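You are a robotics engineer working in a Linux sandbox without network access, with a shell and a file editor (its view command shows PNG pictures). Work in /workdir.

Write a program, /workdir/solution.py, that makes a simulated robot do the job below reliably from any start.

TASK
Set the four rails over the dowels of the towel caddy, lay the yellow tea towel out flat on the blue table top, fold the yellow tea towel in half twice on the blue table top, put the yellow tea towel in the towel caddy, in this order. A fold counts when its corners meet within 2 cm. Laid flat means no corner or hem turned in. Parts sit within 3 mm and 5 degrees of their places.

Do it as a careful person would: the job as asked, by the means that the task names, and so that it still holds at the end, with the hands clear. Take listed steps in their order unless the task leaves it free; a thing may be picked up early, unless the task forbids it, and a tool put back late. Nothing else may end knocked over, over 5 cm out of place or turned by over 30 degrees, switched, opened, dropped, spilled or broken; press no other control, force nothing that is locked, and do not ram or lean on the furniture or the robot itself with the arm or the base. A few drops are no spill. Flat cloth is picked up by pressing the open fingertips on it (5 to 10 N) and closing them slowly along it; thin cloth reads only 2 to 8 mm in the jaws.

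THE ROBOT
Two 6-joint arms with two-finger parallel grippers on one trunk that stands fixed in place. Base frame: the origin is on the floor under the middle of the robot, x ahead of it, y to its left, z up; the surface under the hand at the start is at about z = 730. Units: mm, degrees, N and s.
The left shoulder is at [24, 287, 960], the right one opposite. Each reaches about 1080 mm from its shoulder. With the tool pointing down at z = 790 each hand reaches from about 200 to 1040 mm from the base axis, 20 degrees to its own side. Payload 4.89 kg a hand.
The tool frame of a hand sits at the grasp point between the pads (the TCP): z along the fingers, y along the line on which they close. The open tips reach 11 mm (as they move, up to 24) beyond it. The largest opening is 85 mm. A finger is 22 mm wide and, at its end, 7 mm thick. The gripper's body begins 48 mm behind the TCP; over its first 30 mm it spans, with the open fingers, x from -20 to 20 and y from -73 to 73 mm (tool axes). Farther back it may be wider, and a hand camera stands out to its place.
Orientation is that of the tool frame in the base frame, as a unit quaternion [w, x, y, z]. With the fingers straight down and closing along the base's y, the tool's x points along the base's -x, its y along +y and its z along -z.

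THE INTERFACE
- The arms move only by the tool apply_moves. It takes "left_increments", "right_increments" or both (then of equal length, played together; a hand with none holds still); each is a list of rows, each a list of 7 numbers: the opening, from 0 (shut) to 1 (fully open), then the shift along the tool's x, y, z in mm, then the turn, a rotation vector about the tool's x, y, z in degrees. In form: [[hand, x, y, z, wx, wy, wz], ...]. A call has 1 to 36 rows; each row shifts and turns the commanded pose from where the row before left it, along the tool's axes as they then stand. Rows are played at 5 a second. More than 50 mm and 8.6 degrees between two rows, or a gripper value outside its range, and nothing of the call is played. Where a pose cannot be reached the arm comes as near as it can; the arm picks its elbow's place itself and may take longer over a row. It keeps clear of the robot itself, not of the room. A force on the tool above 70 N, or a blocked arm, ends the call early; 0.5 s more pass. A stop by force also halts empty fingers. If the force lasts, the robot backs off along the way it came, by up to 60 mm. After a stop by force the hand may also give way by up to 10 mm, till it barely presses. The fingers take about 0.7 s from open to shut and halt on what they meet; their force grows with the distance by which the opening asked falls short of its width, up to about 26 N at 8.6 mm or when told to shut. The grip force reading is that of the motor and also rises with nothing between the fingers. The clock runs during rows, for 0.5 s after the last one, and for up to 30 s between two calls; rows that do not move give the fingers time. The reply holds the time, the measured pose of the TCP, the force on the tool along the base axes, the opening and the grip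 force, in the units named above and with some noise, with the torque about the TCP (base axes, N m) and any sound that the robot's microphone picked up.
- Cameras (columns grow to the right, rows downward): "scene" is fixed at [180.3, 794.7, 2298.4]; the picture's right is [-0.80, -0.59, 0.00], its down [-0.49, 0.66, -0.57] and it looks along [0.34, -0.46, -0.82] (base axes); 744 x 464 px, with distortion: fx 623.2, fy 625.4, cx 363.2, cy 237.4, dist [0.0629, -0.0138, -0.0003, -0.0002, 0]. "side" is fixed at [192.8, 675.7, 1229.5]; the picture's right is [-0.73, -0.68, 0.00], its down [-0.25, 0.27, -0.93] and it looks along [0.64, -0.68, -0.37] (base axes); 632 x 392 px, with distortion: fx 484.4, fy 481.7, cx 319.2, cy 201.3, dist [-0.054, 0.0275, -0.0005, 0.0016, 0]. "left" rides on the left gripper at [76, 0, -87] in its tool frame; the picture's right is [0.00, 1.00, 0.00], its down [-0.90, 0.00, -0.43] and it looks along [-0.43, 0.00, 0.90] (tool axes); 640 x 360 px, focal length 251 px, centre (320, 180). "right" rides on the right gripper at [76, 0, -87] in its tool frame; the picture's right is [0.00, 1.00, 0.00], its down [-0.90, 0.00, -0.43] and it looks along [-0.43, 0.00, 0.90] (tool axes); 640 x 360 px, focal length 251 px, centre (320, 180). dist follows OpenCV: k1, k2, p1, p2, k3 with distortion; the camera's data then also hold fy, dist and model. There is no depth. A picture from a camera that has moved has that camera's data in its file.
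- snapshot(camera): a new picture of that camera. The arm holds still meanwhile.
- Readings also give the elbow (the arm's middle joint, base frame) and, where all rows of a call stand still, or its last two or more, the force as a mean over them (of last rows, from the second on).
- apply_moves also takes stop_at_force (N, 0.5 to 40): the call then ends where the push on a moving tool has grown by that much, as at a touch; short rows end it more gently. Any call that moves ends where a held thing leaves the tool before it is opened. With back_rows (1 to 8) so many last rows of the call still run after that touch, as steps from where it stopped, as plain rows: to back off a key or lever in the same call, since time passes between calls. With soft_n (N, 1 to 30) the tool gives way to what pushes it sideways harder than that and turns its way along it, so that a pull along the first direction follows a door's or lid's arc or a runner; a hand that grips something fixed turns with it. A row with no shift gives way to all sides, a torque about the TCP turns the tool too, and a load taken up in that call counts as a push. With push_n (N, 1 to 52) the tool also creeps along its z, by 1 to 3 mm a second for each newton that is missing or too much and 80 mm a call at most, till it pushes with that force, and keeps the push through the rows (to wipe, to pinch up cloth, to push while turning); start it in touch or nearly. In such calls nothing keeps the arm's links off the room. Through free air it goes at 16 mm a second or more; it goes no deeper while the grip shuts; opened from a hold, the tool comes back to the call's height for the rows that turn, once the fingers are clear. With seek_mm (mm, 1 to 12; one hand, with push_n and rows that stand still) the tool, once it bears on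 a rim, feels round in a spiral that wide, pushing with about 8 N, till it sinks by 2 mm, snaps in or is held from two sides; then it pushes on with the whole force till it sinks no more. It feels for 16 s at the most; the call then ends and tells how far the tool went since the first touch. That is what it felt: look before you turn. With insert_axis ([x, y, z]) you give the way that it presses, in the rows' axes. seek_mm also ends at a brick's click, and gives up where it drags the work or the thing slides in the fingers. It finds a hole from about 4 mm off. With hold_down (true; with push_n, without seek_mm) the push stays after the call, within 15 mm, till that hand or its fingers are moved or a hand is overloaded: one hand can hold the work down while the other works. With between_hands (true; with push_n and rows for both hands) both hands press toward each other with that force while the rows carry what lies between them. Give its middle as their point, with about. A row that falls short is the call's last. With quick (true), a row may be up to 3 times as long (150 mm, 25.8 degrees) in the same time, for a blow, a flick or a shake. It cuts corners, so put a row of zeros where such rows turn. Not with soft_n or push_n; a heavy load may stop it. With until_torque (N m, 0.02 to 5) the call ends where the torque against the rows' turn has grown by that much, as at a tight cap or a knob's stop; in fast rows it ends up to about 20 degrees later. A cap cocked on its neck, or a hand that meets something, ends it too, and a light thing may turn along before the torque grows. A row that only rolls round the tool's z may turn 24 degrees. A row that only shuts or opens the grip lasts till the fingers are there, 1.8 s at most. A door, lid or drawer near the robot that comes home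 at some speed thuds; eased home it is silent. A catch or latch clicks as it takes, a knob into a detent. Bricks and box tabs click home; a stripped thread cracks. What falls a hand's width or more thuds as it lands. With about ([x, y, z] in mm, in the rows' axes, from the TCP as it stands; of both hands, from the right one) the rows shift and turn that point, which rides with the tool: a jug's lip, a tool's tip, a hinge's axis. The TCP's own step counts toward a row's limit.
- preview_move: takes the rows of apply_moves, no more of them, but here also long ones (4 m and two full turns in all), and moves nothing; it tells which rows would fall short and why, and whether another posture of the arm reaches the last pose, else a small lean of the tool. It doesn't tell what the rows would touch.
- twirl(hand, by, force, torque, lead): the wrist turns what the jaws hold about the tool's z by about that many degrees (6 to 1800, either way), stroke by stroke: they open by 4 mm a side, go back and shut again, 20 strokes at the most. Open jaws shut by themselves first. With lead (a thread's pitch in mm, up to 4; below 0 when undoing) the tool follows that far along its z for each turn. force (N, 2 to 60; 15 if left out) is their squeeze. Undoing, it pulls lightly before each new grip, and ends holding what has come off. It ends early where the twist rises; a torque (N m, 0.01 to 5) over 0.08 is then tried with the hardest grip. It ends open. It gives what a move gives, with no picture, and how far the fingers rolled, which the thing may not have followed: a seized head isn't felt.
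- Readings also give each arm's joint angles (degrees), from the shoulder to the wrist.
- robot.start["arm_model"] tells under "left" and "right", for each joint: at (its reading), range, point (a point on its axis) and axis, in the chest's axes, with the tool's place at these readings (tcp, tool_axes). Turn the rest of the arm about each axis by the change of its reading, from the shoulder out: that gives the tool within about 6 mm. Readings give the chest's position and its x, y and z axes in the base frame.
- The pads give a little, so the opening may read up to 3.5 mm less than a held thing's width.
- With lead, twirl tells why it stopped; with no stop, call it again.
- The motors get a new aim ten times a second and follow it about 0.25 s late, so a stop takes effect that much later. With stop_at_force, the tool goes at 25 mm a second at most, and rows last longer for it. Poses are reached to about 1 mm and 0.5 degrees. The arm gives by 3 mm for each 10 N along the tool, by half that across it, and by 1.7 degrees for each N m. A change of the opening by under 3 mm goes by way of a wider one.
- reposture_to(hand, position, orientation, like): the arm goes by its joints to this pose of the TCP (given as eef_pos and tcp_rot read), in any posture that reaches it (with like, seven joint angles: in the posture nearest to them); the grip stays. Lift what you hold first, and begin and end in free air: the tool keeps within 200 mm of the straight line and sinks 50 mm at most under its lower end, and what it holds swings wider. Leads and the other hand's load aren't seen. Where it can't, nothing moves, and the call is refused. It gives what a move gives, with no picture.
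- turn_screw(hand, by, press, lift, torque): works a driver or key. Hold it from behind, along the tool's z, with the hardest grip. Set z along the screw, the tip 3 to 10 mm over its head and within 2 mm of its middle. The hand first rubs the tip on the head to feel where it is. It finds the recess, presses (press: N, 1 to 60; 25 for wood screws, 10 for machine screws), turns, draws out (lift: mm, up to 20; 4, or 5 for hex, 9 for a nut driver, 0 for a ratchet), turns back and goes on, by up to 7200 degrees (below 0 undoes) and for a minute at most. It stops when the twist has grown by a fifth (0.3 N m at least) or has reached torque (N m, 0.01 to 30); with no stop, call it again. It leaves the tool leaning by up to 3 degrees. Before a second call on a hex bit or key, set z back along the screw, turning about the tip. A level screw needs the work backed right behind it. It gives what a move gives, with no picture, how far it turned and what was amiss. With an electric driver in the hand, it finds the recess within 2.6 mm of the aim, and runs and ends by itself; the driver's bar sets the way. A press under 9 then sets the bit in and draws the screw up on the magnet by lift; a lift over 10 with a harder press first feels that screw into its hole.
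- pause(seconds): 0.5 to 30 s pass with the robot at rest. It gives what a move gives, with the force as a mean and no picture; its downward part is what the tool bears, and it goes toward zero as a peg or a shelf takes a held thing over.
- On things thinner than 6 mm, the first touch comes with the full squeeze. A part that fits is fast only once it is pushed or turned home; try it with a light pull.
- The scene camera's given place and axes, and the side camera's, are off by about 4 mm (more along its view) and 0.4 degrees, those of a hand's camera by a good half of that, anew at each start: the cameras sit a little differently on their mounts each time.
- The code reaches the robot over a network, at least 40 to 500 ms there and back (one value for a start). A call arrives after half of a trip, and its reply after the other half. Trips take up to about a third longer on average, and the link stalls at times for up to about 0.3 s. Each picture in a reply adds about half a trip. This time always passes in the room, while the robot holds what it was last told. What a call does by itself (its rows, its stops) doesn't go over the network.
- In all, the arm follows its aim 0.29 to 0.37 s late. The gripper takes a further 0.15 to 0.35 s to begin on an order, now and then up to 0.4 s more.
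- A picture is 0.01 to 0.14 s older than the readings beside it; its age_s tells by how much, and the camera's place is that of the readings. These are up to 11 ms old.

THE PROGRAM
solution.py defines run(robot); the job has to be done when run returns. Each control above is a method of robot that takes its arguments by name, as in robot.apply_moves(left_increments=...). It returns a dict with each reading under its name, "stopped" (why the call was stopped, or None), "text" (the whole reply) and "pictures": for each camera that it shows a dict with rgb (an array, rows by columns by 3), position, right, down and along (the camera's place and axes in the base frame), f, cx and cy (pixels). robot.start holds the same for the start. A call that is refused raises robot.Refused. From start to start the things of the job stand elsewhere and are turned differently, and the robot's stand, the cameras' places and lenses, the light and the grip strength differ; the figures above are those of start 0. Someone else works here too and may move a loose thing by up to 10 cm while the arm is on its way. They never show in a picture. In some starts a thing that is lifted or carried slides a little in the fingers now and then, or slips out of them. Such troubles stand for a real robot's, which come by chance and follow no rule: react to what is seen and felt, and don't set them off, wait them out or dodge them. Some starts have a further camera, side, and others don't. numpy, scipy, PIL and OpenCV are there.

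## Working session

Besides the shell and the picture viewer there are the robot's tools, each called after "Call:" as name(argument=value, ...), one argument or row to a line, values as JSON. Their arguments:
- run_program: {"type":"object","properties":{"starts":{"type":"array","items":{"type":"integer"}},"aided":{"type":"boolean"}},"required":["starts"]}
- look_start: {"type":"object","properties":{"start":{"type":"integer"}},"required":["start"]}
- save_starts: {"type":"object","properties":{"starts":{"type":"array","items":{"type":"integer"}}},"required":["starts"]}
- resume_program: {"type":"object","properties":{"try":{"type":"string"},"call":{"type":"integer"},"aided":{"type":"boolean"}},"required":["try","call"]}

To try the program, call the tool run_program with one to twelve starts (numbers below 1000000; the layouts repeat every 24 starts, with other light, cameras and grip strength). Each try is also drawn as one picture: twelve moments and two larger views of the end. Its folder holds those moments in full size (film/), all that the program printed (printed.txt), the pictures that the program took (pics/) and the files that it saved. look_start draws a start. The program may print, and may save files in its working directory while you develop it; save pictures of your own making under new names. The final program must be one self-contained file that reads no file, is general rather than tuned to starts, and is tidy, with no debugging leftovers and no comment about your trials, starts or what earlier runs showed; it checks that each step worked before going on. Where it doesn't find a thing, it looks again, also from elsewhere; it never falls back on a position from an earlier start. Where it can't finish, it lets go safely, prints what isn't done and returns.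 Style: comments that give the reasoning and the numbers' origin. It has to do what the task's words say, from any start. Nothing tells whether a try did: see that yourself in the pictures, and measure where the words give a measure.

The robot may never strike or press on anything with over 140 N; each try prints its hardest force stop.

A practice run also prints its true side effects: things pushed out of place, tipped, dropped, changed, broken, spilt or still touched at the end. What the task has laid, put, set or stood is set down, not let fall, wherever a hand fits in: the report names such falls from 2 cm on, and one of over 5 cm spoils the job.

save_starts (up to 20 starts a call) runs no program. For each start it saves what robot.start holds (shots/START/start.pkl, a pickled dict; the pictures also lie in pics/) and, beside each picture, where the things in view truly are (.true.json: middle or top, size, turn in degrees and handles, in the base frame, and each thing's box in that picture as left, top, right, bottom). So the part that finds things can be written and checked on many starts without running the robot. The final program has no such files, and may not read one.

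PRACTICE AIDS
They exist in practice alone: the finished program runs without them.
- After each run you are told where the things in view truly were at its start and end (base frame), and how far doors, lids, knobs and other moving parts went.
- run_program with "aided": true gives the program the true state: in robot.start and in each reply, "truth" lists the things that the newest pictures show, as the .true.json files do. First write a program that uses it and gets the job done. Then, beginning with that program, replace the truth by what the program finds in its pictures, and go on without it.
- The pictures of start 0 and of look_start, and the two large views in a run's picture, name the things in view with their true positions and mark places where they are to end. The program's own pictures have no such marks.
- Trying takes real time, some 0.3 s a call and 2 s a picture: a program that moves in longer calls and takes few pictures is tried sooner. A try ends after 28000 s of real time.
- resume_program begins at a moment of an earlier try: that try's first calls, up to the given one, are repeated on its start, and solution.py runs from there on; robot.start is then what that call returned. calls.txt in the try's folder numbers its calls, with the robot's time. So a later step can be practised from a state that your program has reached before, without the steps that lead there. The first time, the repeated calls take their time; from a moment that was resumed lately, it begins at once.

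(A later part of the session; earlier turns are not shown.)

```bash
cd /workdir; cat dev/p5_towel.py | head -520
```

```text
# ---------------------------------------------------------------- handling the towel

TIPS = 24.0                            # the shut fingertips end this far beyond the TCP
BITE = 22.0                            # a hanging corner is gripped this far in from its tip
INSET = 18.0                           # a hem is gripped this far from its ends: half a finger, and a margin
LAYER = 1.1                            # what each layer of cloth adds to the opening that the shut jaws read
THINNEST = 0.85                        # shut on nothing, the jaws read less than this
SIDE = {"left": 1, "right": -1}


def pitched(hand, degrees, splay=18.0):
    """Closing along x with the fingers swung forward and the wrist outward.

    Both cameras are on the left of their hands; on the right, the right one would meet the caddy.
    """
    return turn([0, 1, 0], -degrees) @ facing(-90, SIDE[hand] * splay)


class Cloth:
    """Looking at the towel, gripping it and drawing it along. Places are those of the fingertips."""

    def __init__(self, station):
        self.station, self.arms = station, station.arms
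        self.measure_top()

    def measure_top(self):
        caddy = self.station.caddy
        right = caddy[1] + np.abs(rotation2(caddy[2])[1]) @ BOARD / 2
        middle = np.array([caddy[0], right + 320])
        self.top = Top(self.station.look("left", middle, 600), middle, right)
        self.near, self.right, self.left = self.top.near, self.top.right, self.top.left
        # The towel is spread 40 mm from the caddy: room for a finger, and still in the right hand's reach.
        self.lane = min(self.right + 40 + TOWEL[0] / 2, (self.right + self.left) / 2)
        NOTE("top", round(self.near), round(self.right), round(self.left))

    def outline(self, view):
        o = Outline(view, self.top)
        SHOW(view, o)
        return o

    def survey(self):
        """The whole towel as the left hand sees it, or else as much of it as can be seen."""
        middle = np.array([self.near + 182, self.lane])
        seen = []
        for offset, height, yaw in (((0, 0), 600, 0), ((-60, 0), 600, 0), ((70, 0), 600, 0), ((0, -280), 600, 0), ((0, 120), 600, -90)):
            seen.append(self.outline(self.station.look("left", middle + offset, height, yaw)))
            if seen[-1].area > 0.06 * TOWEL.prod() and seen[-1].whole:
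                REP(seen[-1])
                return seen[-1]
        best = max(seen, key=lambda outline: outline.area)
        if best.area < 0.02 * TOWEL.prod():
            raise Trouble("the towel is not to be seen")
        REP(best)
        return best

    def reach(self, hand, xy, height, R, axis=None):
        """The waypoint that puts the fingertips `height` over the table at xy, leaning R if it must."""
        tips = at(xy, TABLE + height)
        R = self.arms.lean(hand, tips - TIPS * R[:, 2], R, axis)
        return tips - TIPS * R[:, 2], R

    def tips(self, hand):
        p, R = self.arms.aim[hand]
        return p + TIPS * R[:, 2] - TABLE * UP

    def span(self):
        return np.linalg.norm(self.tips("left") - self.tips("right"))

    def holds(self, hand, layers=1):
        return self.arms.opening[hand] == 0 and self.arms.width(hand) > THINNEST + (layers - 1) * 0.9 * LAYER

    def carry(self, step=30, **routes):
        """Move what the hands hold through waypoints (xy, height, orientation)."""
        self.arms.follow({h: [self.reach(h, *w) for w in route] for h, route in routes.items()}, step=step)
        if not all(self.holds(h) for h in routes):
            raise Slipped("the towel is not in the fingers")

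    def abreast(self, y, span, R, *way, step=25):
        """Carry with the hands side by side through (distance behind the table's edge, height)."""
        self.carry(**{h: [((self.near + x, y + SIDE[h] * span / 2), z, R[h]) for x, z in way] for h in HANDS}, step=step)

    def iron(self, y, span, R, hang, end, height=16):
        """Lay down what hangs between the hands by drawing it up over the table's edge.

        Set down from above, a hem may be tucked under; the edge strokes it out instead.
        """
        self.abreast(y, span, R, (-28, hang + 15), (-28, hang - 85), (0.37 * hang, 0.5 * hang), (end, height), step=20)

    def stretch(self, span):
        """Part the hands until the cloth between them is taut; tells how far apart they got."""
        arms = self.arms
        shift = unit(self.tips("left") - self.tips("right")) * (span - self.span()) / 2
        arms.follow({h: [(arms.aim[h][0] + SIDE[h] * shift,)] for h in HANDS}, step=5, stop_at_force=2.5)
        NOTE("stretch", span, self.span().round(), arms.force("left"), arms.force("right"), [arms.width(h) for h in HANDS])
        if not all(self.holds(h) for h in HANDS):
            raise Slipped("the towel has been pulled out of the fingers")
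        return self.span()

    def pinch(self, hand, xy, yaw, opening=50.0):
        """Press the open fingertips on the cloth and shut them slowly along it."""
        arms = self.arms
        # Both fingers must touch, so the hand may lean about the closing line only.
        p, R = self.reach(hand, xy, 0, facing(yaw), axis=facing(yaw)[:, 1])
        arms.follow({hand: [(at(p, np.clip(arms.aim[hand][0][2], p[2] + 70, p[2] + 140)), R, opening), (p + 70 * UP,)]})
        arms.go(hand, p - 20 * UP, step=6, stop_at_force=4)
        down = [float(v) for v in R.T @ -UP]
        arms.follow({hand: [(None, None, opening * k / 3) for k in (3, 2, 1, 0)]}, push_n=7, insert_axis=down)
        arms.go(hand, arms.aim[hand][0] + 12 * UP, R)
        NOTE("pinch", hand, np.round(xy), round(yaw), arms.width(hand))
        if not self.holds(hand):
            raise Missed("the pinch took no cloth")

    def let_go(self, *hands, away=(0, 0), rise=3.0, opening=24.0):
        """Open, and leave sideways first, so that a hem that stands between the fingers is stroked down."""
        arms = self.arms
        arms.follow({h: [(None, None, opening)] + [self.reach(h, self.tips(h)[:2] + away, self.tips(h)[2] + up, arms.aim[h][1]) for up in (rise, 110)]
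                     for h in hands}, step=24)

    def draw(self, opening=0.0, **paths):
        """Press the fingertips lightly on the cloth and draw it along a path of (xy, yaw)."""
        arms = self.arms
        # A hand keeps the lean that its path's end calls for, so that the same edge of the fingers touches all along.
        lean = {h: self.reach(h, path[-1][0], 0, facing(path[-1][1]))[1] @ facing(path[-1][1]).T for h, path in paths.items()}

        def route(hand, steps, height):
            return [self.reach(hand, xy, height, lean[hand] @ facing(yaw)) for xy, yaw in paths[hand][steps]]

        arms.follow({h: [(*route(h, np.s_[:1], 90)[0], opening)] + route(h, np.s_[:1], 30) for h in paths})
        for h in paths:
            arms.follow({h: route(h, np.s_[:1], -25)}, step=6, stop_at_force=3)
        arms.follow({h: route(h, np.s_[1:], self.tips(h)[2] - 0.5) for h in paths}, step=11, push_n=4)
        arms.follow({h: route(h, np.s_[-1:], 90) for h in paths})

    def draw_side(self, ends, inset, x):
        """Press `inset` from the side with these ends, and draw that side to x, square to the table."""
        middle, half = ends.mean(0), np.linalg.norm(ends[0] - ends[1]) / 2
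        yaw = heading(ends[0] - ends[1]) - 90
        start = middle + inset * direction(yaw)
        if half > 150:
            self.draw(**{h: [(start + SIDE[h] * (half - 50) * direction(yaw + 90), -90), ((x + inset, self.lane + SIDE[h] * (half - 50)), -90)]
                         for h in HANDS})
        else:
            self.draw(opening=FULL_OPENING, left=[(start, yaw), ((x + inset, max(middle[1], self.right + half + 50)), 0)])

    def at_edge(self, y, width):
        """Where the towel's left and right rim cross the table's edge."""
        rim = self.outline(self.station.look("left", np.array([self.near + 30, y]), 260 + width / 3)).points
        rim = rim[np.abs(rim[:, 0] - self.near - 20) < 12, 1]
        if len(rim) < 500 or abs(np.ptp(rim) - width) > 45:
            raise Missed("the towel does not lie at the table's edge")
        return dict(zip(HANDS, np.percentile(rim, (99.7, 0.3))))

    def take_near_side(self, outline, layers, overhang=24):
        """Draw the near side out over the table's edge and grip it there, one finger above and one below.

        Unlike a pinch from above this takes every layer and leaves no pleat. Returns the grips' middle and span.
        """
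        arms = self.arms
        near = outline.side(-1)
        self.draw_side(near, 60, self.near - overhang)
        ends = self.at_edge(self.lane if layers == 1 else near[:, 1].mean(), np.linalg.norm(near[0] - near[1]))
        NOTE("ends", {h: round(y) for h, y in ends.items()}); TRUTH("edge")

        def lower_tip(hand, back, height, opening):
            R = pitched(hand, 50)
            upward = R[:, 1] * np.sign(R[2, 1])
            beyond = TIPS - 13 * (opening / FULL_OPENING) ** 2
            return at((self.near - back, ends[hand] - SIDE[hand] * INSET), TABLE + height) - beyond * R[:, 2] + opening / 2 * upward, R, opening

        def move(*way, **options):
            return arms.follow({h: [lower_tip(h, *w) for w in way] for h in HANDS}, **options)

        # The overhang droops, so the lower finger comes up under it close to the edge. Should it catch
        # under the table top, it tries again a little farther out.
        move((45, 90, 74), (45, -44, 74))
        for back in (6, 10, 14):
            move((back + 6, -44, 74), (back, -42, 74), step=16)
            if not move((back, -14, 74), (back + 1, 7, 74), step=5, stop_at_force=6):
                move(*[(back + 1, 7, opening) for opening in range(60, -1, -10)], rest=3)
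                break
        NOTE("overhang", layers, back, [arms.width(h) for h in HANDS], [arms.force(h) for h in HANDS])
        if not all(self.holds(h, layers) for h in HANDS):
            arms.follow({h: [(None, None, max(arms.opening[h], 30))] + [(arms.aim[h][0] + [-55, 0, up],) for up in (0, 130)] for h in HANDS})
            self.draw_side(np.array([(self.near - overhang, ends[h]) for h in HANDS]), 60, self.near + 20)
            raise Missed("the fingers did not get all of the near side")
        return (ends["left"] + ends["right"]) / 2, ends["left"] - ends["right"] - 2 * INSET

    def lift_near_side(self, y, span, *way):
        """Go on from that grip through (distance behind the edge, height, pitch), the fingers turning down."""
        self.carry(**{h: [((self.near + x, y + SIDE[h] * span / 2), z, pitched(h, pitch)) for x, z, pitch in ((0, 30, 50), *way)]
                      for h in HANDS}, step=25)

    def recover(self, keep="right"):
        """After trouble: bring the towel over the table, and leave it in one hand at most, which is returned."""
        arms = self.arms
        shut = [h for h in HANDS if arms.opening[h] == 0]
        lifted = any(self.tips(h)[2] > 45 or self.tips(h)[0] < self.near + 10 for h in shut)
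        if lifted:
            for h in set(HANDS) - set(shut):
                self.back_off(h)
            with contextlib.suppress(Trouble):
                y = np.clip(np.mean([self.tips(h)[1] for h in shut]), self.lane - 100, self.lane)
                self.carry(**{h: [(self.tips(h)[:2], self.tips(h)[2] + 40, arms.aim[h][1]),
                                  ((self.near + 180, y + SIDE[h] * 130 * (len(shut) - 1)), 330, arms.aim[h][1])] for h in shut})
        holder = next((h for h in (keep, *HANDS) if lifted and self.holds(h)), None)
        for h in HANDS:
            if h != holder:
                self.back_off(h)
        return holder

    def back_off(self, hand):
        """Open, draw the fingers back out of the cloth and park."""
        arms = self.arms
        with contextlib.suppress(Trouble):
            p, R = arms.aim[hand]
            arms.follow({hand: [(None, None, max(arms.opening[hand], 40)), (p - 60 * R[:, 2] + 10 * UP,)]})
        arms.get_clear(hand, TABLE + 200)
        with contextlib.suppress(Trouble):
            self.station.park(hand)


class Spreader:
    """Lays the towel out flat.

    The lowest point of a hanging towel is a corner, and the lowest under a corner is the opposite one.
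    Laid down by those two, it shows the other two as tips, which gives the ends of a long hem.
    """

    def __init__(self, cloth):
        self.cloth, self.arms, self.station = cloth, cloth.arms, cloth.station
        self.R = {}                            # how each hand is turned while it holds the towel
        self.sides = itertools.cycle((20, -50, 100, -120))      # a heap is tried from another side each time

    def run(self, holder=None):
        """Look, take the step that the towel's state calls for, and look again; returns the flat towel's outline."""
        cloth = self.cloth
        passes = draws = 0
        for attempt in range(24):
            try:
                outline = None if holder else cloth.survey()
                if holder or not self.lies_spread(outline):
                    passes = draws = 0
                    self.lay_by_corners(holder or self.pinch_heap(outline))
                elif outline.rim[:, 0].min() < cloth.near + 4 and draws < 2:
                    draws += 1
                    far = outline.side(1)
                    cloth.draw_side(far, -105, max(cloth.near + TOWEL[1] + 22, far[:, 0].mean() + 15))
                elif self.lies_flat(outline):
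                    return outline
                elif passes < (3 if outline.box()[2][0] > TOWEL[0] - 22 else 1) and self.near_hem_open(outline):
                    passes, draws = passes + 1, 0
                    self.lay_by_near_hem(outline)
                else:
                    passes = draws = 0
                    self.lay_by_corners(self.pinch_heap(outline))
                holder = None
                self.station.park("right")
            except Trouble as trouble:
                print("spreading:", str(trouble)[:90], N[0]); NOTE("TROUBLE", str(trouble)[:110])
                holder = cloth.recover(keep=HANDS[attempt % 2])
        raise Trouble("the towel does not come to lie flat")

    @staticmethod
    def lies_spread(outline):
        return outline.area > 0.6 * TOWEL.prod() and abs(wrap(outline.box()[1] - 90, 180)) < 25

    @staticmethod
    def lies_flat(outline):
        # The smallest turned-in corner cuts some 20 mm off the rectangle's; blur takes about 5.
        return (np.abs(outline.box()[2] - TOWEL) < 12).all() and outline.slack() < 18

    @staticmethod
    def near_hem_open(outline):
        ends = outline.side(-1)
        return 380 < np.linalg.norm(ends[0] - ends[1]) < 510 and outline.stray(*ends) < 30

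    def pinch_heap(self, outline):
        """Pinch the towel a little inside its rim, where it is in the left hand's easy reach."""
        cloth = self.cloth
        depth = ndimage.distance_transform_edt(outline.mask)[outline.mask] * outline.CELL
        points, middle = outline.points, outline.points.mean(0)
        easy = np.array([cloth.near + 135, cloth.lane - 40])
        cost = 5 * np.abs(depth - 28) - points @ direction(heading(easy - middle) + next(self.sides))
        cost += 10 * np.linalg.norm(points - np.clip(points, (cloth.near + 40, cloth.right + 50), (cloth.near + 330, cloth.left - 40)), axis=1)
        spot = points[np.argmin(cost)]
        cloth.pinch("left", spot, wrap(heading(middle - spot) + 90, 180), opening=45)
        return "left"

    def eye(self, hand, under, yaw, bias):
        """Look at what hangs `under` this xy from 300 mm away and 30 degrees above, so that the blue top lies behind it."""
        view = self.station.look(hand, under + 178 * direction(yaw), 240, yaw, tilt=52)
        mask = self.cloth.top.towel_in(view, 340)
        point = hanging_corner(view, mask, under, BITE, bias)
        SHOW2(view, mask, point)
        return view.position, point

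    def hang(self, holder, under, height, step=20):
        self.cloth.carry(**{holder: [(under, height, self.R[holder])]}, step=step)

    def find_lowest(self, holder, taker, under, yaw, bias):
        """Bring the lowest corner close over the table and find it in two views; None if they disagree."""
        for _ in range(5):
            first, seen = self.eye(taker, under, yaw - 18, bias)
            if seen is not None and abs(seen[2] - TABLE - 85) < 30:
                break
            height = self.cloth.tips(holder)[2] - (110 if seen is None else seen[2] - TABLE - 85)
            if not 200 < height < 700:
                raise Trouble("the hanging towel is not to be seen")
            self.hang(holder, under, height)
        second, again = self.eye(taker, under, yaw + 18, bias)
        if seen is None or again is None:
            return None
        point, miss = crossing((first, second), (seen, again))
        NOTE("tip", point.round(), "miss", round(miss, 1), "length", round(self.cloth.tips(holder)[2] + TABLE - point[2]))
        return point if miss < 8 and np.linalg.norm(point[:2] - under) < 130 and point[2] > TABLE + 30 else None

    def take_lowest(self, holder, taker):
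        """Hang the towel from one hand and grip its lowest corner with the other; returns the drop between them."""
        cloth, arms = self.cloth, self.arms
        under = np.array([cloth.near + 145, cloth.right + (190 if holder == "left" else 140)])
        start = cloth.tips(holder)
        cloth.carry(**{holder: [(start[:2], max(start[2], 300), self.R[holder]), (under, 630, self.R[holder])]}, step=40)
        for swing, bias in ((0, 0), (25, 0.5), (-22, -0.5), (10, 0.3)):
            yaw = (40 if taker == "right" else -10) + swing
            point = self.find_lowest(holder, taker, under, yaw, bias)
            if point is None:
                continue
            # The camera hangs some 55 mm under the taking hand, and the right one comes over the caddy's rails.
            lift = max(TABLE + (110 if taker == "right" else 75) - point[2], 0)
            if lift > 3:
                self.hang(holder, under, cloth.tips(holder)[2] + lift, step=10)
            R = self.R[taker] = facing(yaw, 65)
            grip = point + lift * UP + 2 * R[:, 2]
            arms.follow({taker: [(grip - 130 * R[:, 2], R), (grip - 60 * R[:, 2],)]})
            arms.go(taker, grip, step=12)
            arms.go(taker, opening=0)
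            NOTE("took", taker, arms.width(taker))
            if cloth.holds(taker) and not cloth.holds(taker, layers=6):
                return cloth.tips(holder)[2] + TABLE - grip[2]
            arms.follow({taker: [(None, None, FULL_OPENING), (grip - 130 * R[:, 2],)]})
        raise Trouble("the hanging corner could not be gripped")

    def take_diagonal(self, holder):
        """From any hold to two opposite corners in the hands; returns how far apart these are."""
        cloth, arms = self.cloth, self.arms
        self.R[holder] = arms.aim[holder][1]
        for handed in range(4):
            taker = HANDS[holder == "left"]
            drop = self.take_lowest(holder, taker)
            # The diagonal is 610 mm, less two bites; a long hem would end under 480.
            if handed and drop > 440:
                cloth.abreast(cloth.lane - 30, drop - 70, self.R, (180, 350), step=30)
                if cloth.stretch(600) > 490:
                    return cloth.span()
            cloth.abreast(cloth.lane - 30, max(0.6 * drop, 220), self.R, (180, 300), step=30)
            p, R = arms.aim[holder]
            arms.follow({holder: [(None, None, 60), (p - 60 * R[:, 2],), (p - 120 * R[:, 2] + 60 * UP,)]})
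            holder = taker
        raise Trouble("two opposite corners were not found")

    def take_long_hem(self, holder):
        """From two opposite corners to the two ends of a long hem; returns how far apart these are."""
        cloth = self.cloth
        span = self.take_diagonal(holder) - 15
        TRUTH("diagonal", "scene")
        self.R = {"left": facing(-50, 30), "right": facing(60, 15)}
        y = cloth.right + 25 + span / 2
        cloth.iron(y, span, self.R, 270, 295, height=50)
        cloth.carry(left=[((cloth.near + 300, y + span / 2), 16, facing(-90, 15))], step=12)
        cloth.let_go("left", away=(0, 35), opening=40)
        # Two flaps now lie one on the other, tips toward the robot. The upper one must be lifted: the lower
        # one would take the other along, draped over its hem. The stripes in the middle tell which is which.
        view = self.station.look("left", np.array([cloth.near + 170, y + 40]), 560)
        flaps = cloth.outline(view)
        if flaps.area < 0.2 * TOWEL.prod():
            raise Trouble("the towel does not lie where it was laid")
        slant = stripe_slant(view, flaps.points.mean(0) + [10, 0], 45)
        taker = "right" if slant > 0 else "left"
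        corner, end = flaps.corner(direction(180 - 25 * SIDE[taker])), flaps.corner(direction(80))
        apart = np.linalg.norm(corner.tip - (end.tip if taker == "right" else cloth.tips("right")[:2]))
        NOTE("flap slant", round(slant, 2), taker, corner.tip.round(), round(apart), round(heading(corner.inward))); TRUTH("flaps")
        if corner.tip[0] > cloth.near + 200 or not 340 < apart < 530:
            raise Trouble("the other end of the long hem does not lie open")
        if taker == "right":
            cloth.pinch("left", end.tip + 35 * end.inward, -90, opening=60)
            cloth.let_go("right", opening=40)
        cloth.pinch(taker, corner.tip + 32 * corner.inward, wrap(heading(corner.inward), 180) - 90)
        self.R["left"] = pitched("left", 0)
        self.R[taker] = pitched(taker, 0)
        cloth.abreast(cloth.lane, 300, self.R, (200, 200))
        cloth.abreast(cloth.lane, 370, self.R, (180, 420))
        span = cloth.stretch(500)
        TRUTH("hem", "scene")
        if not 380 < span < 490:
            raise Trouble("the hands do not hold the two ends of a long hem")
        return span

    def lay_by_corners(self, holder):
        cloth = self.cloth
        span = self.take_long_hem(holder) - 8
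        # The right camera passes over the caddy's rails, so the hands stay up.
        cloth.iron(cloth.lane, span, self.R, TOWEL[1] - BITE, 290, height=40)
        cloth.let_go(*HANDS, away=(25, 0), opening=40)

    def lay_by_near_hem(self, outline):
        """Turn the towel over by its near hem: what was turned in at the far one hangs free and falls open."""
        cloth = self.cloth
        y, span = cloth.take_near_side(outline, layers=1)
        cloth.lift_near_side(y, span, (-28, 130, 35), (-28, 260, 10), (-28, 370, 0))
        TRUTH("hung", "scene")
        # It is let go with 50 mm still over the edge: farther in, the right hand runs out of reach.
        cloth.iron(cloth.lane, span, {h: pitched(h, 0) for h in HANDS}, TOWEL[1] - 10, 275, height=17)
        cloth.let_go(*HANDS, away=(42, 0), rise=-2, opening=20)
```

```bash
cd /workdir; cat dev/p6_fold.py dev/p4_outline.py dev/xlib.py dev/ex23.py; cat dev/mk.sh dev/s.sh dev/n.sh
```

```text
# ---------------------------------------------------------------- folding and putting away

STRIP = TOWEL / [1, 2]
PACKET = TOWEL / 2


class Folder:
    """Folds the flat towel, long hem to long hem and then end to end, and lays it in the caddy."""

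    def __init__(self, cloth):
        self.cloth, self.arms, self.station = cloth, cloth.arms, cloth.station

    def run(self, outline):
        for step, size in ((self.first_fold, TOWEL), (self.swing_strip, STRIP), (self.second_fold, STRIP),
                           (self.swing_packet, PACKET), (self.stow, PACKET)):
            for _ in range(3):
                outline = outline or self.cloth.survey()
                NOTE("STEP", step.__name__)
                self.check(outline, size)
                try:
                    step(outline)
                    break
                except Missed as missed:
                    print("folding:", missed); NOTE("MISSED", missed)
                    self.cloth.recover()
                finally:
                    outline = None
            else:
                raise Trouble("the towel cannot be gripped")
            self.station.park("right")

    @staticmethod
    def check(outline, size):
        excess = outline.box()[2] - size
        if excess.max() > 25 or excess.min() < -35:
            raise Trouble("the towel's corners do not meet")

    def first_fold(self, flat):
        """Hung from the middles of its short hems, the towel falls into two equal halves."""
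        cloth = self.cloth
        far, near = flat.side(1), flat.side(-1)
        middles = (far + near) / 2
        left = unit(middles[0] - middles[1])
        grip = {h: m - 14 * SIDE[h] * left for h, m in zip(HANDS, middles)}
        for h in HANDS:
            cloth.pinch(h, grip[h], heading(-left), opening=52)
        span, (x, y) = np.linalg.norm(grip["left"] - grip["right"]) - 4, middles.mean(0)
        R = {h: pitched(h, 0, splay=0) for h in HANDS}
        cloth.abreast(y, span, R, (x - cloth.near, 40), (x - cloth.near, 185))
        cloth.iron(cloth.lane, span, R, STRIP[1], STRIP[1] + 12)
        cloth.let_go(*HANDS, away=(30, 0), opening=20)

    def swing_strip(self, strip):
        """Turn the strip by a quarter, so that one end can be taken at the table's edge."""
        cloth = self.cloth
        middle, angle, _ = strip.box()
        angle %= 180
        goal = np.array([cloth.near + 275, cloth.right + 185])
        cloth.draw(**{h: [(middle + k * (goal - middle) + arm * direction((1 - k) * angle), -k * angle) for k in np.linspace(0, 1, 7)]
                      for h, arm in (("left", 130), ("right", -190))})

    def second_fold(self, strip):
        """Take the near end and carry it over to the far one."""
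        cloth, arms = self.cloth, self.arms
        y, span = cloth.take_near_side(strip, layers=2)
        cloth.lift_near_side(y, span, (-50, 130, 35), (-70, 225, 20), (30, 240, 0))
        ends = cloth.outline(self.station.view("left")).side(1)
        left = unit(ends[0] - ends[1])
        ahead = -across(left)
        NOTE("far", ends.round().tolist()); TRUTH("arc2")
        R = {h: turn(UP, heading(ahead)) @ pitched(h, 0) for h in HANDS}

        def toward(corner, *way):
            goal = {"left": corner - INSET * left, "right": corner - (INSET + span) * left}
            arms.follow({h: [cloth.reach(h, goal[h] - short * ahead, z, R[h], axis=R[h][:, 1]) for short, z in way] for h in HANDS}, step=20)

        toward(ends[0], (140, 170), (85, 85))
        # The lower half may have been drawn along on the way, so its corner is found once more.
        corner = cloth.outline(self.station.view("left")).corner(ahead + 0.6 * left).tip
        NOTE("far", corner.round()); TRUTH("arc2")
        toward(corner if np.linalg.norm(corner - ends[0]) < 60 else ends[0], (36, 14))
        cloth.let_go(*HANDS, away=30 * ahead, opening=19)

    def swing_packet(self, packet):
        """Turn the packet's open end to the table's edge: held there, none of its four layers can shift."""
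        cloth = self.cloth
        middle, angle, _ = packet.box()
        by = 180 - wrap(angle, 180)
        turning = np.array([cloth.near + 165, cloth.right + 185])
        cloth.draw(opening=FULL_OPENING, left=[(middle, -90), (turning, -80), (turning, by - 90), (turning - [15, 40], by - 90)])

    def stow(self, packet):
        """Draw the packet into the caddy over its near rail."""
        cloth, caddy = self.cloth, self.station.caddy
        y, span = cloth.take_near_side(packet, layers=4, overhang=28)
        cloth.lift_near_side(y, span, (60, 300, 0))
        along = direction(caddy[2])

        def over_caddy(*way, step):
            cloth.carry(**{h: [(caddy[:2] + x * along + SIDE[h] * span / 2 * across(along), z, turn(UP, caddy[2]) @ pitched(h, 0)) for x, z in way]
                           for h in HANDS}, step=step)

        over_caddy((-140, 300), (-180, 300), (-180, 240), (-110, 205), (20, 105), step=20)
        over_caddy((84, 28), step=12)
        TRUTH("down", "left")
        cloth.let_go(*HANDS, away=28 * along, opening=20)


# ---------------------------------------------------------------- seeing the towel

Corner = collections.namedtuple("Corner", "tip inward")


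def largest_part(mask, weight=None):
    labels, count = ndimage.label(mask)
    sizes = ndimage.sum(mask if weight is None else weight, labels, np.arange(1, count + 1))
    return labels == 1 + np.argmax(sizes) if count else mask


def within(mask, radius):
    return ndimage.distance_transform_edt(~mask) <= radius if mask.any() else mask


class Top:
    """The free part of the blue table top, left of the caddy, as seen from above."""

    CELL = 2.0

    def __init__(self, view, middle, right):
        self.low = np.array([middle[0] - 400, right])
        plan = grid(self.low, middle + [340, 520], self.CELL)
        redness, yellowness = view.read(view.redness, plan, TABLE), view.read(view.yellowness, plan, TABLE)
        blue = largest_part(ndimage.binary_opening((redness + yellowness < 0.2) & view.sees(plan, TABLE), iterations=3))
        if blue.mean() < 0.15:
            raise Trouble("the blue table top is not to be seen")
        self.right = right
        self.near = np.percentile(np.where(blue, plan[..., 0], np.inf).min(0)[blue.any(0)], 10)
        self.left = np.percentile(np.where(blue, plan[..., 1], -np.inf).max(1)[blue.any(1)], 70)
        inside = (plan[..., 0] > self.near + 3) & (plan[..., 1] < self.left - 6)
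        self.free = inside & ndimage.binary_fill_holes(within(yellowness > 0.5, 8) | blue)
        self.free &= ~within(inside & ~self.free, 2)

    def covers(self, xy):
        return ndimage.map_coordinates(self.free, np.moveaxis((xy - self.low) / self.CELL, -1, 0), order=0)

    def towel_in(self, view, distance):
        """Which pixels show the towel, when it is about this far from the camera."""
        pixels = grid((0, 0), view.clear.shape, 1.0)[..., ::-1]
        on_blue = self.covers(view.ground(pixels, TABLE))
        # Before the blue top, what is warm and bright and lies beside the yellow is one of the white stripes.
        # Elsewhere only the yellow itself tells the towel from wood, floor and paper.
        yellow = (view.yellowness > np.where(on_blue, 0.46, 0.72)) & (view.redness > 0.1) & (view.clear > 0)
        yellow = ndimage.binary_opening(yellow, iterations=2) | (yellow & ndimage.binary_erosion(on_blue, iterations=4))
        stripe = 14 * view.f / distance
        white = on_blue & (view.yellowness + view.redness > 0.25) & (view.light + view.redness > np.where(view.yellowness > 0.45, 0, 0.2))
        bridged = ~within(~within(yellow, stripe), stripe)
        mask = (bridged | (white & within(yellow, 1.8 * stripe))) & (view.clear > 0)
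        return ndimage.binary_fill_holes(largest_part(mask, yellow))


def hanging_corner(view, mask, under, bite, bias):
    """Where to grip the lowest corner of a towel that hangs `under` this xy, or None.

    One view gives only the ray; the point is where that ray passes the line the towel hangs on.
    `bias` favours one side, so that two views agree on one of two corners that hang equally low.
    """
    rays = view.ray(np.argwhere(mask)[:, ::-1])
    ahead = under - view.position[:2]
    points = view.position + rays * (ahead @ ahead / (rays[:, :2] @ ahead))[:, None]
    points = points[np.linalg.norm(points[:, :2] - under, axis=1) < 160]
    if len(points) < 100:
        return None
    tip = points[np.argmin(points[:, 2] + bias * points[:, :2] @ across(unit(ahead)))]
    near = points[np.linalg.norm(points - tip, axis=1) < 1.5 * bite]
    return tip + bite * unit(near.mean(0) - tip + UP)


def stripe_slant(view, xy, radius):
    """Near 1 if the stripes around xy run from near left to far right, near -1 if they run the other way."""
    plan = grid(xy - radius, xy + radius, 1.5)
    stripes = view.read(view.yellowness, plan, TABLE + 6)
    cloth = ndimage.binary_erosion(view.sees(plan, TABLE + 6) & (view.read(view.redness, plan, TABLE + 6) > 0.15), iterations=4)
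    dx, dy = (ndimage.gaussian_filter(stripes, 2.0, order=o)[cloth] for o in ((1, 0), (0, 1)))
    return 2 * dx @ dy / (dx @ dx + dy @ dy + 1e-9)


def crossing(starts, points):
    """The point nearest to the rays from `starts` through `points`, and by how much they miss it."""
    flatten = [np.eye(3) - np.outer(unit(p - s), unit(p - s)) for s, p in zip(starts, points)]
    point = np.linalg.solve(sum(flatten), sum(F @ s for F, s in zip(flatten, starts)))
    return point, max(np.linalg.norm(F @ (point - s)) for F, s in zip(flatten, starts))


class Outline:
    """The lying towel as one view shows it, drawn on the plane at height z."""

    CELL = 1.5

    def __init__(self, view, top, z=TABLE + 3):
        self.plan = plan = grid((top.near - 90, top.right - 300), (top.near + 560, top.left + 200), self.CELL)
        mask = top.towel_in(view, 1.1 * (view.position[2] - z))
        self.mask = largest_part(view.read(mask, plan, z) > 0.5)
        self.points = plan[self.mask]
        self.area = len(self.points) * self.CELL ** 2
        self.whole = not (within(self.mask, 3) & ~view.sees(plan, z)).any()
        self.rim = plan[self.mask & ~ndimage.binary_erosion(self.mask)]

    def corner(self, outward):
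        """The tip that stands out farthest this way, and the way in from it."""
        tip = self.rim[np.argmax(self.rim @ outward)]
        near = self.points[np.linalg.norm(self.points - tip, axis=1) < 55]
        return Corner(tip, unit(near.mean(0) - tip))

    def box(self):
        """Middle, heading of the longer side, and (length, width) of the smallest rectangle around it."""
        middle, size, angle = cv2.minAreaRect(self.rim.astype(np.float32))
        return np.array(middle), angle + (90 if size[1] > size[0] else 0), np.sort(size)[::-1]

    def axes(self):
        """The directions of that rectangle's sides that point most nearly ahead and to the left."""
        ahead = direction(wrap(self.box()[1], 90))
        return ahead, across(ahead)

    def side(self, outward):
        """The two ends, left first, of the side that faces the robot (-1) or away from it (1)."""
        ahead, left = self.axes()
        return np.array([self.corner(s * left + 1.5 * outward * ahead).tip for s in (1, -1)])

    def stray(self, *points):
        """How far the line through these points strays from the rim."""
        line = np.vstack([np.linspace(a, b, 60) for a, b in zip(points, points[1:])])
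        return spatial.cKDTree(self.rim).query(line)[0].max()

    def slack(self):
        """How far the rectangle around the towel stands off from it; a turned-in corner or hem shows here."""
        corners = cv2.boxPoints(cv2.minAreaRect(self.rim.astype(np.float32)))
        return self.stray(*corners, corners[0])
import time
LOGS=[]
def LOG(*a): open("moves.log","a").write(" ".join(map(str,a))+"\n")
Z=730
def things(a,name): return [t for t in a.now['truth'] if t['name']==name]
def snap(a,c):
    r=a.robot.snapshot(camera=c); a.now.update(r); return r['pictures'][c]
def tw(a,c='scene'):
    snap(a,c); t=things(a,'yellow tea towel')
    if not t: snap(a,'scene'); t=things(a,'yellow tea towel')
    t=t[0]; C=np.array(t['own_corners']); print('TOWEL',C.astype(int).tolist(),t['lies_open'],t['top_z'],[round(np.linalg.norm(C[i]-C[i-1])) for i in range(4)],'call',N[0]); return C
N=[0]; LIMIT=[1e9]
class Stop(Exception): pass
class Count:
    def __init__(s,r): s.r=r; s.start=r.start; s.Refused=r.Refused
    def __getattr__(s,k):
        def f(**kw):
            N[0]+=1; r=getattr(s.r,k)(**kw)
            if r.get('time',0)>LIMIT[0]: NOTE('END'); raise Stop()
            return r
        return f
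def pinch(a,spots,w=40,force=7,rows=3,lift=40):
    a.follow({h:[(at(p,840),R,w),(at(p,768),)] for h,(p,R) in spots.items()})
    for h,(p,R) in spots.items():
        a.go(h,at(p,735),step=6,stop_at_force=4,rest=0)
        a.follow({h:[(None,None,w*(1-i/rows)) for i in range(rows+1)]},push_n=force)
        a.go(h,a.aim[h][0]+[0,0,8])
    a.follow({h:[(a.aim[h][0]+[0,0,lift],)] for h in spots})
    print('PINCH',[a.width(h) for h in spots])
def drag(a,h,p,q,R=DOWN,force=4,w=0):
    R=a.lean(h,at(p,750),R)
    a.follow({h:[(at(p,840),R,w),(at(p,768),)]})
    a.go(h,at(p,735),step=6,stop_at_force=3,rest=0)
    a.go(h,at(q,a.aim[h][0][2]),step=10,push_n=force)
    a.go(h,a.aim[h][0]+[0,0,60])
def hem_pinch(a,h,E,v,bite,w,rise,force=7,rows=3,yaw=None,lift=30,end=None):
    """E hem point, v outward unit; inner finger `rise` higher than the outer."""
    u=np.array([v[1],-v[0]]); R0=facing(heading(u) if yaw is None else yaw)
    def RR(w): return turn([u[0],u[1],0],-np.degrees(np.arcsin(rise/(max(w,end or w0)+7))))@R0
    w0=w
    R=RR(w); P=at(E-v*(bite-w/2),0)-R[:,2]*20*[1,1,0]
    a.follow({h:[(at(P,820),R,w),(at(P,766),)]})
    a.go(h,at(P,735),step=6,stop_at_force=4,rest=0)
    a.follow({h:[(None,None,w)]*2},push_n=force,rest=3)
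    print('  touch z',a.pose(h)[0][2],'F',a.force(h),'torque',np.array(a.now[h+'_torque'])[:2]@u)
    a.follow({h:[(None,RR(w*(1-i/rows)),w*(1-i/rows)) for i in range(1,rows+1)]},push_n=force)
    z=a.pose(h)[0]; w1=a.width(h)
    a.go(h,a.aim[h][0]+[0,0,lift],R0)
    print('PINCH',(bite,w,rise,force),z,w1,a.width(h))
    return P[:2]
np.set_printoptions(suppress=True,linewidth=200)
def NOTE(*a): open("notes.log","a").write("[%d] "%N[0]+" ".join(map(str,a))+"\n")
def run(robot):
    import traceback
    try: main(Count(robot))
    except Stop: pass
    except Exception as e:
        open("trace.log","w").write(traceback.format_exc()); print("CRASH",repr(e)[:150],N[0])
ST=[None]
def SHOW(view,o):
    z=TABLE+3
    img=np.stack([view.read(view.rgb[...,k],o.plan,z) for k in (2,1,0)],-1).astype(np.uint8)
    img[o.mask & ~ndimage.binary_erosion(o.mask)]=(0,0,255)
    cv2.imwrite("o%04d.png"%N[0],img[::-1,::-1])
def TRUTH(tag,cam=None):
    a=ST[0].arms
    if 'truth' not in a.now: return
    if cam: snap(a,cam)
    t=things(a,'yellow tea towel')
    if not t: return NOTE('TRUE',tag,'unseen')
    t=t[0]; C=np.array(t['own_corners'])
    NOTE('TRUE',tag,str(C.astype(int).tolist()).replace(' ',''),t['lies_open'],t['top_z'],[round(np.linalg.norm(C[i]-C[i-1])) for i in range(4)])
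    return C
def SNAP(c=None):
    a=ST[0].arms; snap(a,c if c else 'side' if 'side' in a.robot.start['pictures'] else 'scene')
def begin(robot):
    st=Station(robot); ST[0]=st
    st.park('left'); st.find_caddy(); st.park('right')
    try: st.calibrate('left',[((0,0),450,0),((0,0),370,-90),((-70,50),240,0),((0,20),400,70),((0,150),400,0)])
    except Trouble as e: NOTE('TROUBLE',e)
    return st
def SHOW2(view,mask,tip):
    img=view.rgb[...,::-1].astype(np.uint8).copy(); img[mask & ~ndimage.binary_erosion(mask)]=(0,0,255)
    if tip is not None: cv2.circle(img,tuple(int(v) for v in view.pixel(tip[:2],tip[2])),5,(0,255,0),1)
    cv2.imwrite("h%04d.png"%N[0],img[::-1,::-1])
def REP(o):
    m,ang,size=o.box(); e=o.side(-1)
    NOTE('SEEN box',m.round(),round(ang,1),size.round(),'area',round(o.area/TOWEL.prod(),2),'slack',round(o.slack(),1),'xmin',round(o.rim[:,0].min()),'hem',round(np.linalg.norm(e[0]-e[1])),round(o.stray(*e)))
    TRUTH('')
def SHOW3(view,m):
    plan=grid(m-150,m+150,1.5); img=np.stack([view.read(view.rgb[...,k],plan,TABLE+6) for k in (2,1,0)],-1).astype(np.uint8)
    cv2.rectangle(img,(70,70),(130,130),(0,0,255),1); cv2.imwrite("s%04d.png"%N[0],img[::-1,::-1])
def main(robot):
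    LIMIT[0]=520
    st=begin(robot); c=Cloth(st); sp=Spreader(c)
    o=sp.run(); NOTE('FLAT',st.arms.now['time'])
    Folder(c).run(o); st.park('left')
    v=st.look('right',st.caddy[:2],450); o=Outline(v,c.top,BOARD_TOP+6); SHOW(v,o); REP(o); NOTE('DONE',st.arms.now['time'])
cd /workdir; cat dev/p1_motion.py dev/p2_vision.py dev/p3_rails.py $(ls dev/p4*.py dev/p5*.py dev/p6*.py 2>/dev/null) dev/xlib.py "$@" > solution.py; python3 -m py_compile solution.py
# compact notes of latest run
cd /workdir; date; n=$(ls -d runs/* | tail -1 | cut -c1-8)
for d in ${n}_*; do echo "== $d"; grep -E "${1:-flap slant|SEEN|TROUBLE|FLAT|STEP|MISSED|overhang|DONE|END|TRUE hem}" $d/notes.log | sed -E 's/\[array.*//; s/box \[[^]]*\]//; s/TRUE hem \[\[.*\]\] [0-9.]+ [0-9.]+/hem/' | cut -c1-${3:-110} | tail -${2:-30}; [ -f $d/trace.log ] && tail -7 $d/trace.log | cut -c1-110; done
cd /workdir; date; n=$(ls -d runs/* | tail -1 | cut -c1-8)
for d in ${n}_*; do echo "== $d"; grep -v -E "${1:-^$}" $d/notes.log | cut -c1-${3:-170} | tail -${2:-40}; [ -f $d/trace.log ] && tail -7 $d/trace.log | grep File | cut -c1-80; done
```

```bash
cd /workdir; cat dev/p2_vision.py
```

```text
# ---------------------------------------------------------------- seeing

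TABLE = 730.0                          # height of the table top, as the task gives it
# Sizes of the things, in mm. The dowels stand 140 apart, half a rail's thickness inside each edge.
BOARD = np.array([316.0, 248.0])
BOARD_TOP = TABLE + 12
DOWEL_LENGTH = 14.0
RAIL_LENGTH, RAIL_THICK, RAIL_HEIGHT = 220.0, 16.0, 40.0
HOLE_PITCH = 140.0
TOWEL = np.array([500.0, 350.0])


def rotation2(degrees):
    return turn(UP, degrees)[:2, :2]


def across(v):
    return np.array([-v[1], v[0]])


class View:
    """One picture of a hand camera, with its geometry and its colours."""

    def __init__(self, picture, mount=np.zeros(6), table_colour=None, opening=FULL_OPENING):
        self.picture = picture
        self.rgb = np.asarray(picture["rgb"]).astype(np.float32)
        self.f, self.centre = picture["f"], np.array([picture["cx"], picture["cy"]]) - 0.5
        self.remount(mount)
        # The own fingers reach up to row 215; wide open, they leave a window between them.
        self.clear = np.zeros(self.rgb.shape[:2], np.float32)
        self.clear[1:200, 1:-1] = 1
        if opening > 80:
            self.clear[200:330, 245:395] = 1
        # Colours are log ratios to the table's blue, which cancels each camera's cast and gain.
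        soft = cv2.GaussianBlur(self.rgb, (0, 0), 0.8) + 4
        self.table_colour = self.bluest(soft) if table_colour is None else table_colour
        red, self.light, blue = np.moveaxis(np.log(soft / self.table_colour), 2, 0)
        self.redness, self.yellowness = red - self.light, self.light - blue

    def remount(self, mount):
        """Apply a correction (shift in mm, turn in degrees, camera axes) to the camera's given place."""
        axes = np.array([self.picture[k] for k in ("right", "down", "along")], float).T
        self.position = np.array(self.picture["position"], float) + axes @ mount[:3]
        self.axes = axes @ Rotation.from_rotvec(mount[3:], degrees=True).as_matrix()

    def bluest(self, soft):
        colours = soft[:200].reshape(-1, 3)
        warmth = np.log(colours[:, 0] / colours[:, 2])
        return np.median(colours[warmth < np.percentile(warmth, 12) + 0.1], axis=0)

    def pixel(self, xy, z):
        xy = np.asarray(xy, float)
        points = np.concatenate([xy, np.broadcast_to(z, xy.shape[:-1])[..., None]], axis=-1)
        d = (points - self.position) @ self.axes
        return self.centre + self.f * d[..., :2] / np.maximum(d[..., 2:], 1e-3)

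    def ray(self, uv):
        uv = (np.asarray(uv, float) - self.centre) / self.f
        return np.concatenate([uv, np.ones(uv.shape[:-1] + (1,))], axis=-1) @ self.axes.T

    def ground(self, uv, z):
        d = self.ray(uv)
        return self.position[:2] + d[..., :2] * (z - self.position[2]) / np.minimum(d[..., 2:], -1e-3)

    def read(self, image, xy, z):
        """An image's values where the points (xy, z) appear; zero outside the picture."""
        uv = self.pixel(xy, z)
        return ndimage.map_coordinates(image.astype(np.float32), [uv[..., 1], uv[..., 0]], order=1)

    def sees(self, xy, z):
        return self.read(self.clear, xy, z) > 0.99

    def hide_rail(self, middle, yaw, top):
        """Take what a rail covers out of the usable part of the picture."""
        corners = middle + np.array([[1, 1], [1, -1], [-1, -1], [-1, 1]]) * [RAIL_LENGTH / 2, RAIL_THICK / 2] @ rotation2(-yaw)
        outline = np.vstack([self.pixel(corners, top), self.pixel(corners, top - RAIL_HEIGHT)])
        cv2.fillConvexPoly(self.clear, cv2.convexHull(np.clip(outline, -9999, 9999).round().astype(np.int32)), 0.0)

    # Against the table the board measures redness 0.4 and yellowness 0.6, a rail 0.45 and 0.35,
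    # the towel 0.4 and 0.85. Glare and shade move these by some 0.15.
    def warm(self):
        return np.clip((self.redness + self.yellowness - 0.35) / 0.4, 0, 1)

    def brown(self):
        not_board = np.clip((0.58 - self.yellowness - 0.2 * self.light) / 0.15, 0, 1)
        return np.clip((self.redness - 0.15) / 0.17, 0, 1) * not_board

    def yellow(self):
        return self.yellowness > 0.72


def grid(low, high, cell):
    """World xy of the cells of a plan view; rows run along x and columns along y."""
    return np.stack(np.meshgrid(*(np.arange(a, b, cell) for a, b in zip(low, high)), indexing="ij"), axis=-1)


def spot_patch(view, image, size, z, low=(560, -800), high=(960, 600), cell=4.0):
    """(x, y, yaw) and contrast of the rectangle of this size that stands out most from its rim."""
    reach = cell * np.ceil((np.linalg.norm(size) / 2 + 16) / cell)
    plan = grid(np.array(low) - reach, np.array(high) + reach, cell)
    seen = view.sees(plan, z).astype(np.float32)
    values = view.read(image, plan, z) * seen
    allowed = ((plan >= low) & (plan <= high)).all(-1)
    cells = grid([-reach] * 2, [reach + 1] * 2, cell)

    def mean(part, least_seen):
        total, share = (cv2.filter2D(a, -1, part / part.sum()) for a in (values, seen))
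        return total / np.maximum(share, least_seen)

    best, highest = np.zeros(3), -np.inf
    for yaw in np.arange(-90, 90, cell * 0.75):
        local = cells @ rotation2(yaw)
        outside = (np.abs(local) - np.array(size) / 2).max(-1)
        rim = (outside > 0) & (outside < 16)
        # Each half of the rim counts by itself, or the border of a large patch would pass too.
        rims = np.maximum(mean(rim & (local[..., 1] > 0), 0.4), mean(rim & (local[..., 1] < 0), 0.4))
        score = np.where(allowed, mean(outside < 0, 0.75) - rims, -np.inf)
        if score.max() > highest:
            best, highest = np.r_[plan.reshape(-1, 2)[score.argmax()], yaw], score.max()
    return best, highest


def board_edges(view, pose, search):
    """Pixels on the outline of the board's top within `search` mm of `pose`, and each one's side."""
    pixels, sides = [], []
    steps = np.arange(-search - 3, search + 3.1, 0.25)
    for side in range(4):
        out = direction(pose[2] + 90 * side)
        half, span = BOARD[side % 2] / 2, BOARD[1 - side % 2] / 2
        along = np.arange(4 - span, span - 3, 2.0)
        along = along[np.abs(np.abs(along) - HOLE_PITCH / 2) > 9]
        lines = pose[:2] + along[:, None, None] * across(out) + (half + steps)[:, None] * out
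        # Red falls off from the bright top both to the table and to the board's own side face.
        red = view.read(view.rgb[..., 0], lines, BOARD_TOP)
        pixel_mm = np.linalg.norm(at(pose[:2] + half * out, BOARD_TOP) - view.position) / view.f
        fall = -ndimage.gaussian_filter1d(red, 2.5 * pixel_mm, axis=1, order=1)
        wood = view.read(view.warm(), lines - 2 * pixel_mm * out, BOARD_TOP)
        for line, drop, on_board, seen in zip(lines, fall, wood, view.sees(lines, BOARD_TOP)):
            k = 12 + np.argmax(drop[12:-12])
            peak = np.clip(drop[k - 12:k + 13] - drop[k] / 2, 0, None)
            if seen[k - 12:k + 13].all() and seen[len(seen) // 2] and on_board[k - 12] > 0.5 and drop[k] * pixel_mm > 1.5:
                pixels.append(view.pixel(peak @ line[k - 12:k + 13] / peak.sum(), BOARD_TOP))
                sides.append(side)
    return np.reshape(pixels, (-1, 2)), np.array(sides, int)


def edge_misfit(view, pose, pixels, sides):
    """How far outside the board's outline at `pose` the edge pixels lie, in pixels."""
    points = view.ground(pixels, BOARD_TOP)
    out = direction(pose[2] + 90 * sides).T
    distance = np.hypot(np.linalg.norm(points - view.position[:2], axis=1), view.position[2] - BOARD_TOP)
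    return (((points - pose[:2]) * out).sum(1) - BOARD[sides % 2] / 2) * view.f / distance


def fit_board(views, pose, mount, free_mount=False, searches=(14, 5, 3)):
    """Fit the board's pose, and if asked the camera's mount, to its outline in these views.

    Also returns how many edge points agree with the result on each side, and their share of all.
    """
    x = np.r_[pose, mount, -0.2]
    prior = np.r_[pose, np.zeros(6), -0.2]
    # The task puts a hand camera's error at some 2.5 mm and 0.25 degrees; the last unknown is
    # the fraction of a pixel by which blur moves every edge.
    slack = np.r_[3, 3, 1, np.full(3, 2.5), np.full(3, 0.25), 0.2]
    free = np.r_[np.ones(3), np.full(7, free_mount)].astype(bool)
    for search in searches:
        edges = [board_edges(v, x[:3], search) for v in views]

        def misfit(values):
            x[free] = values
            for v in views:
                v.remount(x[3:9])
            errors = [edge_misfit(v, x[:3], *e) - x[9] for v, e in zip(views, edges)]
            return np.concatenate([0.3 * (x - prior) / slack * free] + errors)

        fit = optimize.least_squares(misfit, x[free], loss="soft_l1" if search > 5 else "cauchy", f_scale=0.3)
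        good = np.abs(misfit(fit.x)[len(x):]) < 0.7
    sides = np.concatenate([e[1] for e in edges])
    return x[:3], x[3:9], np.bincount(sides[good], minlength=4), good.sum() / max(len(good), 1)


def find_holes(view, z, low, high):
    """Middles and contrasts of the dark round spots, of a rail hole's size, on the plane at height z."""
    plan = grid(low, high, 1.0)
    light = view.read(np.log(view.rgb[..., 0] + 6), plan, z)
    xx, yy, xy = (9 * ndimage.gaussian_filter(light, 3.0, order=o) for o in ((2, 0), (0, 2), (1, 1)))
    # The smaller curvature is large in a pit only, not in the dark gap between two rails.
    pit = (xx + yy) / 2 - np.hypot((xx - yy) / 2, xy)
    pit *= ndimage.binary_erosion(view.sees(plan, z), iterations=5)
    holes = []
    for i, j in np.argwhere((pit == ndimage.maximum_filter(pit, 9)) & (pit > 0.04)):
        near = np.s_[i - 4:i + 5, j - 4:j + 5]
        weight = np.clip(pit[near] - pit[i, j] / 2, 0, None)
        holes.append((np.tensordot(weight, plan[near], 2) / weight.sum(), pit[i, j]))
    return holes


Rail = collections.namedtuple("Rail", "middle yaw top")


def find_rails(view, z, low, high):
    """The upright rails whose tops are at z: two holes at the right pitch, joined by dark wood."""
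    holes = find_holes(view, z, low, high)
    pairs = []
    for (i, (a, first)), (j, (b, second)) in itertools.combinations(enumerate(holes), 2):
        error = abs(np.linalg.norm(b - a) - HOLE_PITCH)
        if error > 4:
            continue
        along = unit(b - a)
        top = (a + b) / 2 + grid([-56, -4], [57, 5], 4.0) @ np.array([along, across(along)])
        rims = np.array([p + 7.5 * s * along for p in (a, b) for s in (-1, 1)])
        reddish = np.mean(view.read(view.redness, top, z) > 0.22)
        dark = np.median(view.read(view.light, top, z)) < 0 and np.median(view.read(view.yellowness, top, z)) < 0.55
        even = np.std(view.read(view.light, top, z))
        if reddish > 0.9 and dark and view.read(view.redness, rims, z).min() > 0.18:
            pairs.append((min(first, second) * (1 - error / 8) / (1 + 5 * even), i, j, (a + b) / 2, heading(along)))
    rails, used = [], set()
    for score, i, j, middle, yaw in sorted(pairs, key=lambda pair: -pair[0]):
        if score > 0.045 and not {i, j} & used:
            used |= {i, j}
            rails.append(Rail(middle, wrap(yaw, 180), z))
    return rails


def held_hole(view, expected, along, z):
    """Middle of a held rail's hole near `expected`, by its rim: what shows through it may be dark or light."""
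    centres = expected + grid([-16, -2], [16.1, 2.1], 0.25) @ np.array([along, across(along)])
    spokes = direction(np.arange(0, 360, 15)).T
    inner, outer = (np.stack([view.read(image, centres[:, :, None] + radius * spokes, z)
                              for image in (view.light, view.light + view.redness)]) for radius in (3.9, 5.1))
    score = np.minimum(np.abs(outer - inner).max(0), 0.4).mean(-1)
    best = score > score.max() - 0.02
    return centres[best].mean(0) if score.max() > 0.2 else None


def held_top(view, middle, along, z):
    """Height of a held rail's top, expected near z, from how wide it looks below the camera."""
    steps = np.arange(5, 11.5, 0.1)
    spine = middle + np.r_[-84:-77, -62:-36][:, None, None] * along
    half = []
    for side in (-1, 1):
        lines = spine + side * steps[:, None] * across(along)
        colours = np.stack([view.read(np.log(view.rgb[..., k] + 8), lines, z) for k in range(3)], axis=-1)
        change = np.linalg.norm(ndimage.gaussian_filter1d(colours, 3, axis=1, order=1), axis=-1)
        half.append(steps[change.argmax(1)])
    return view.position[2] - (view.position[2] - z) * RAIL_THICK / np.median(half[0] + half[1])
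```

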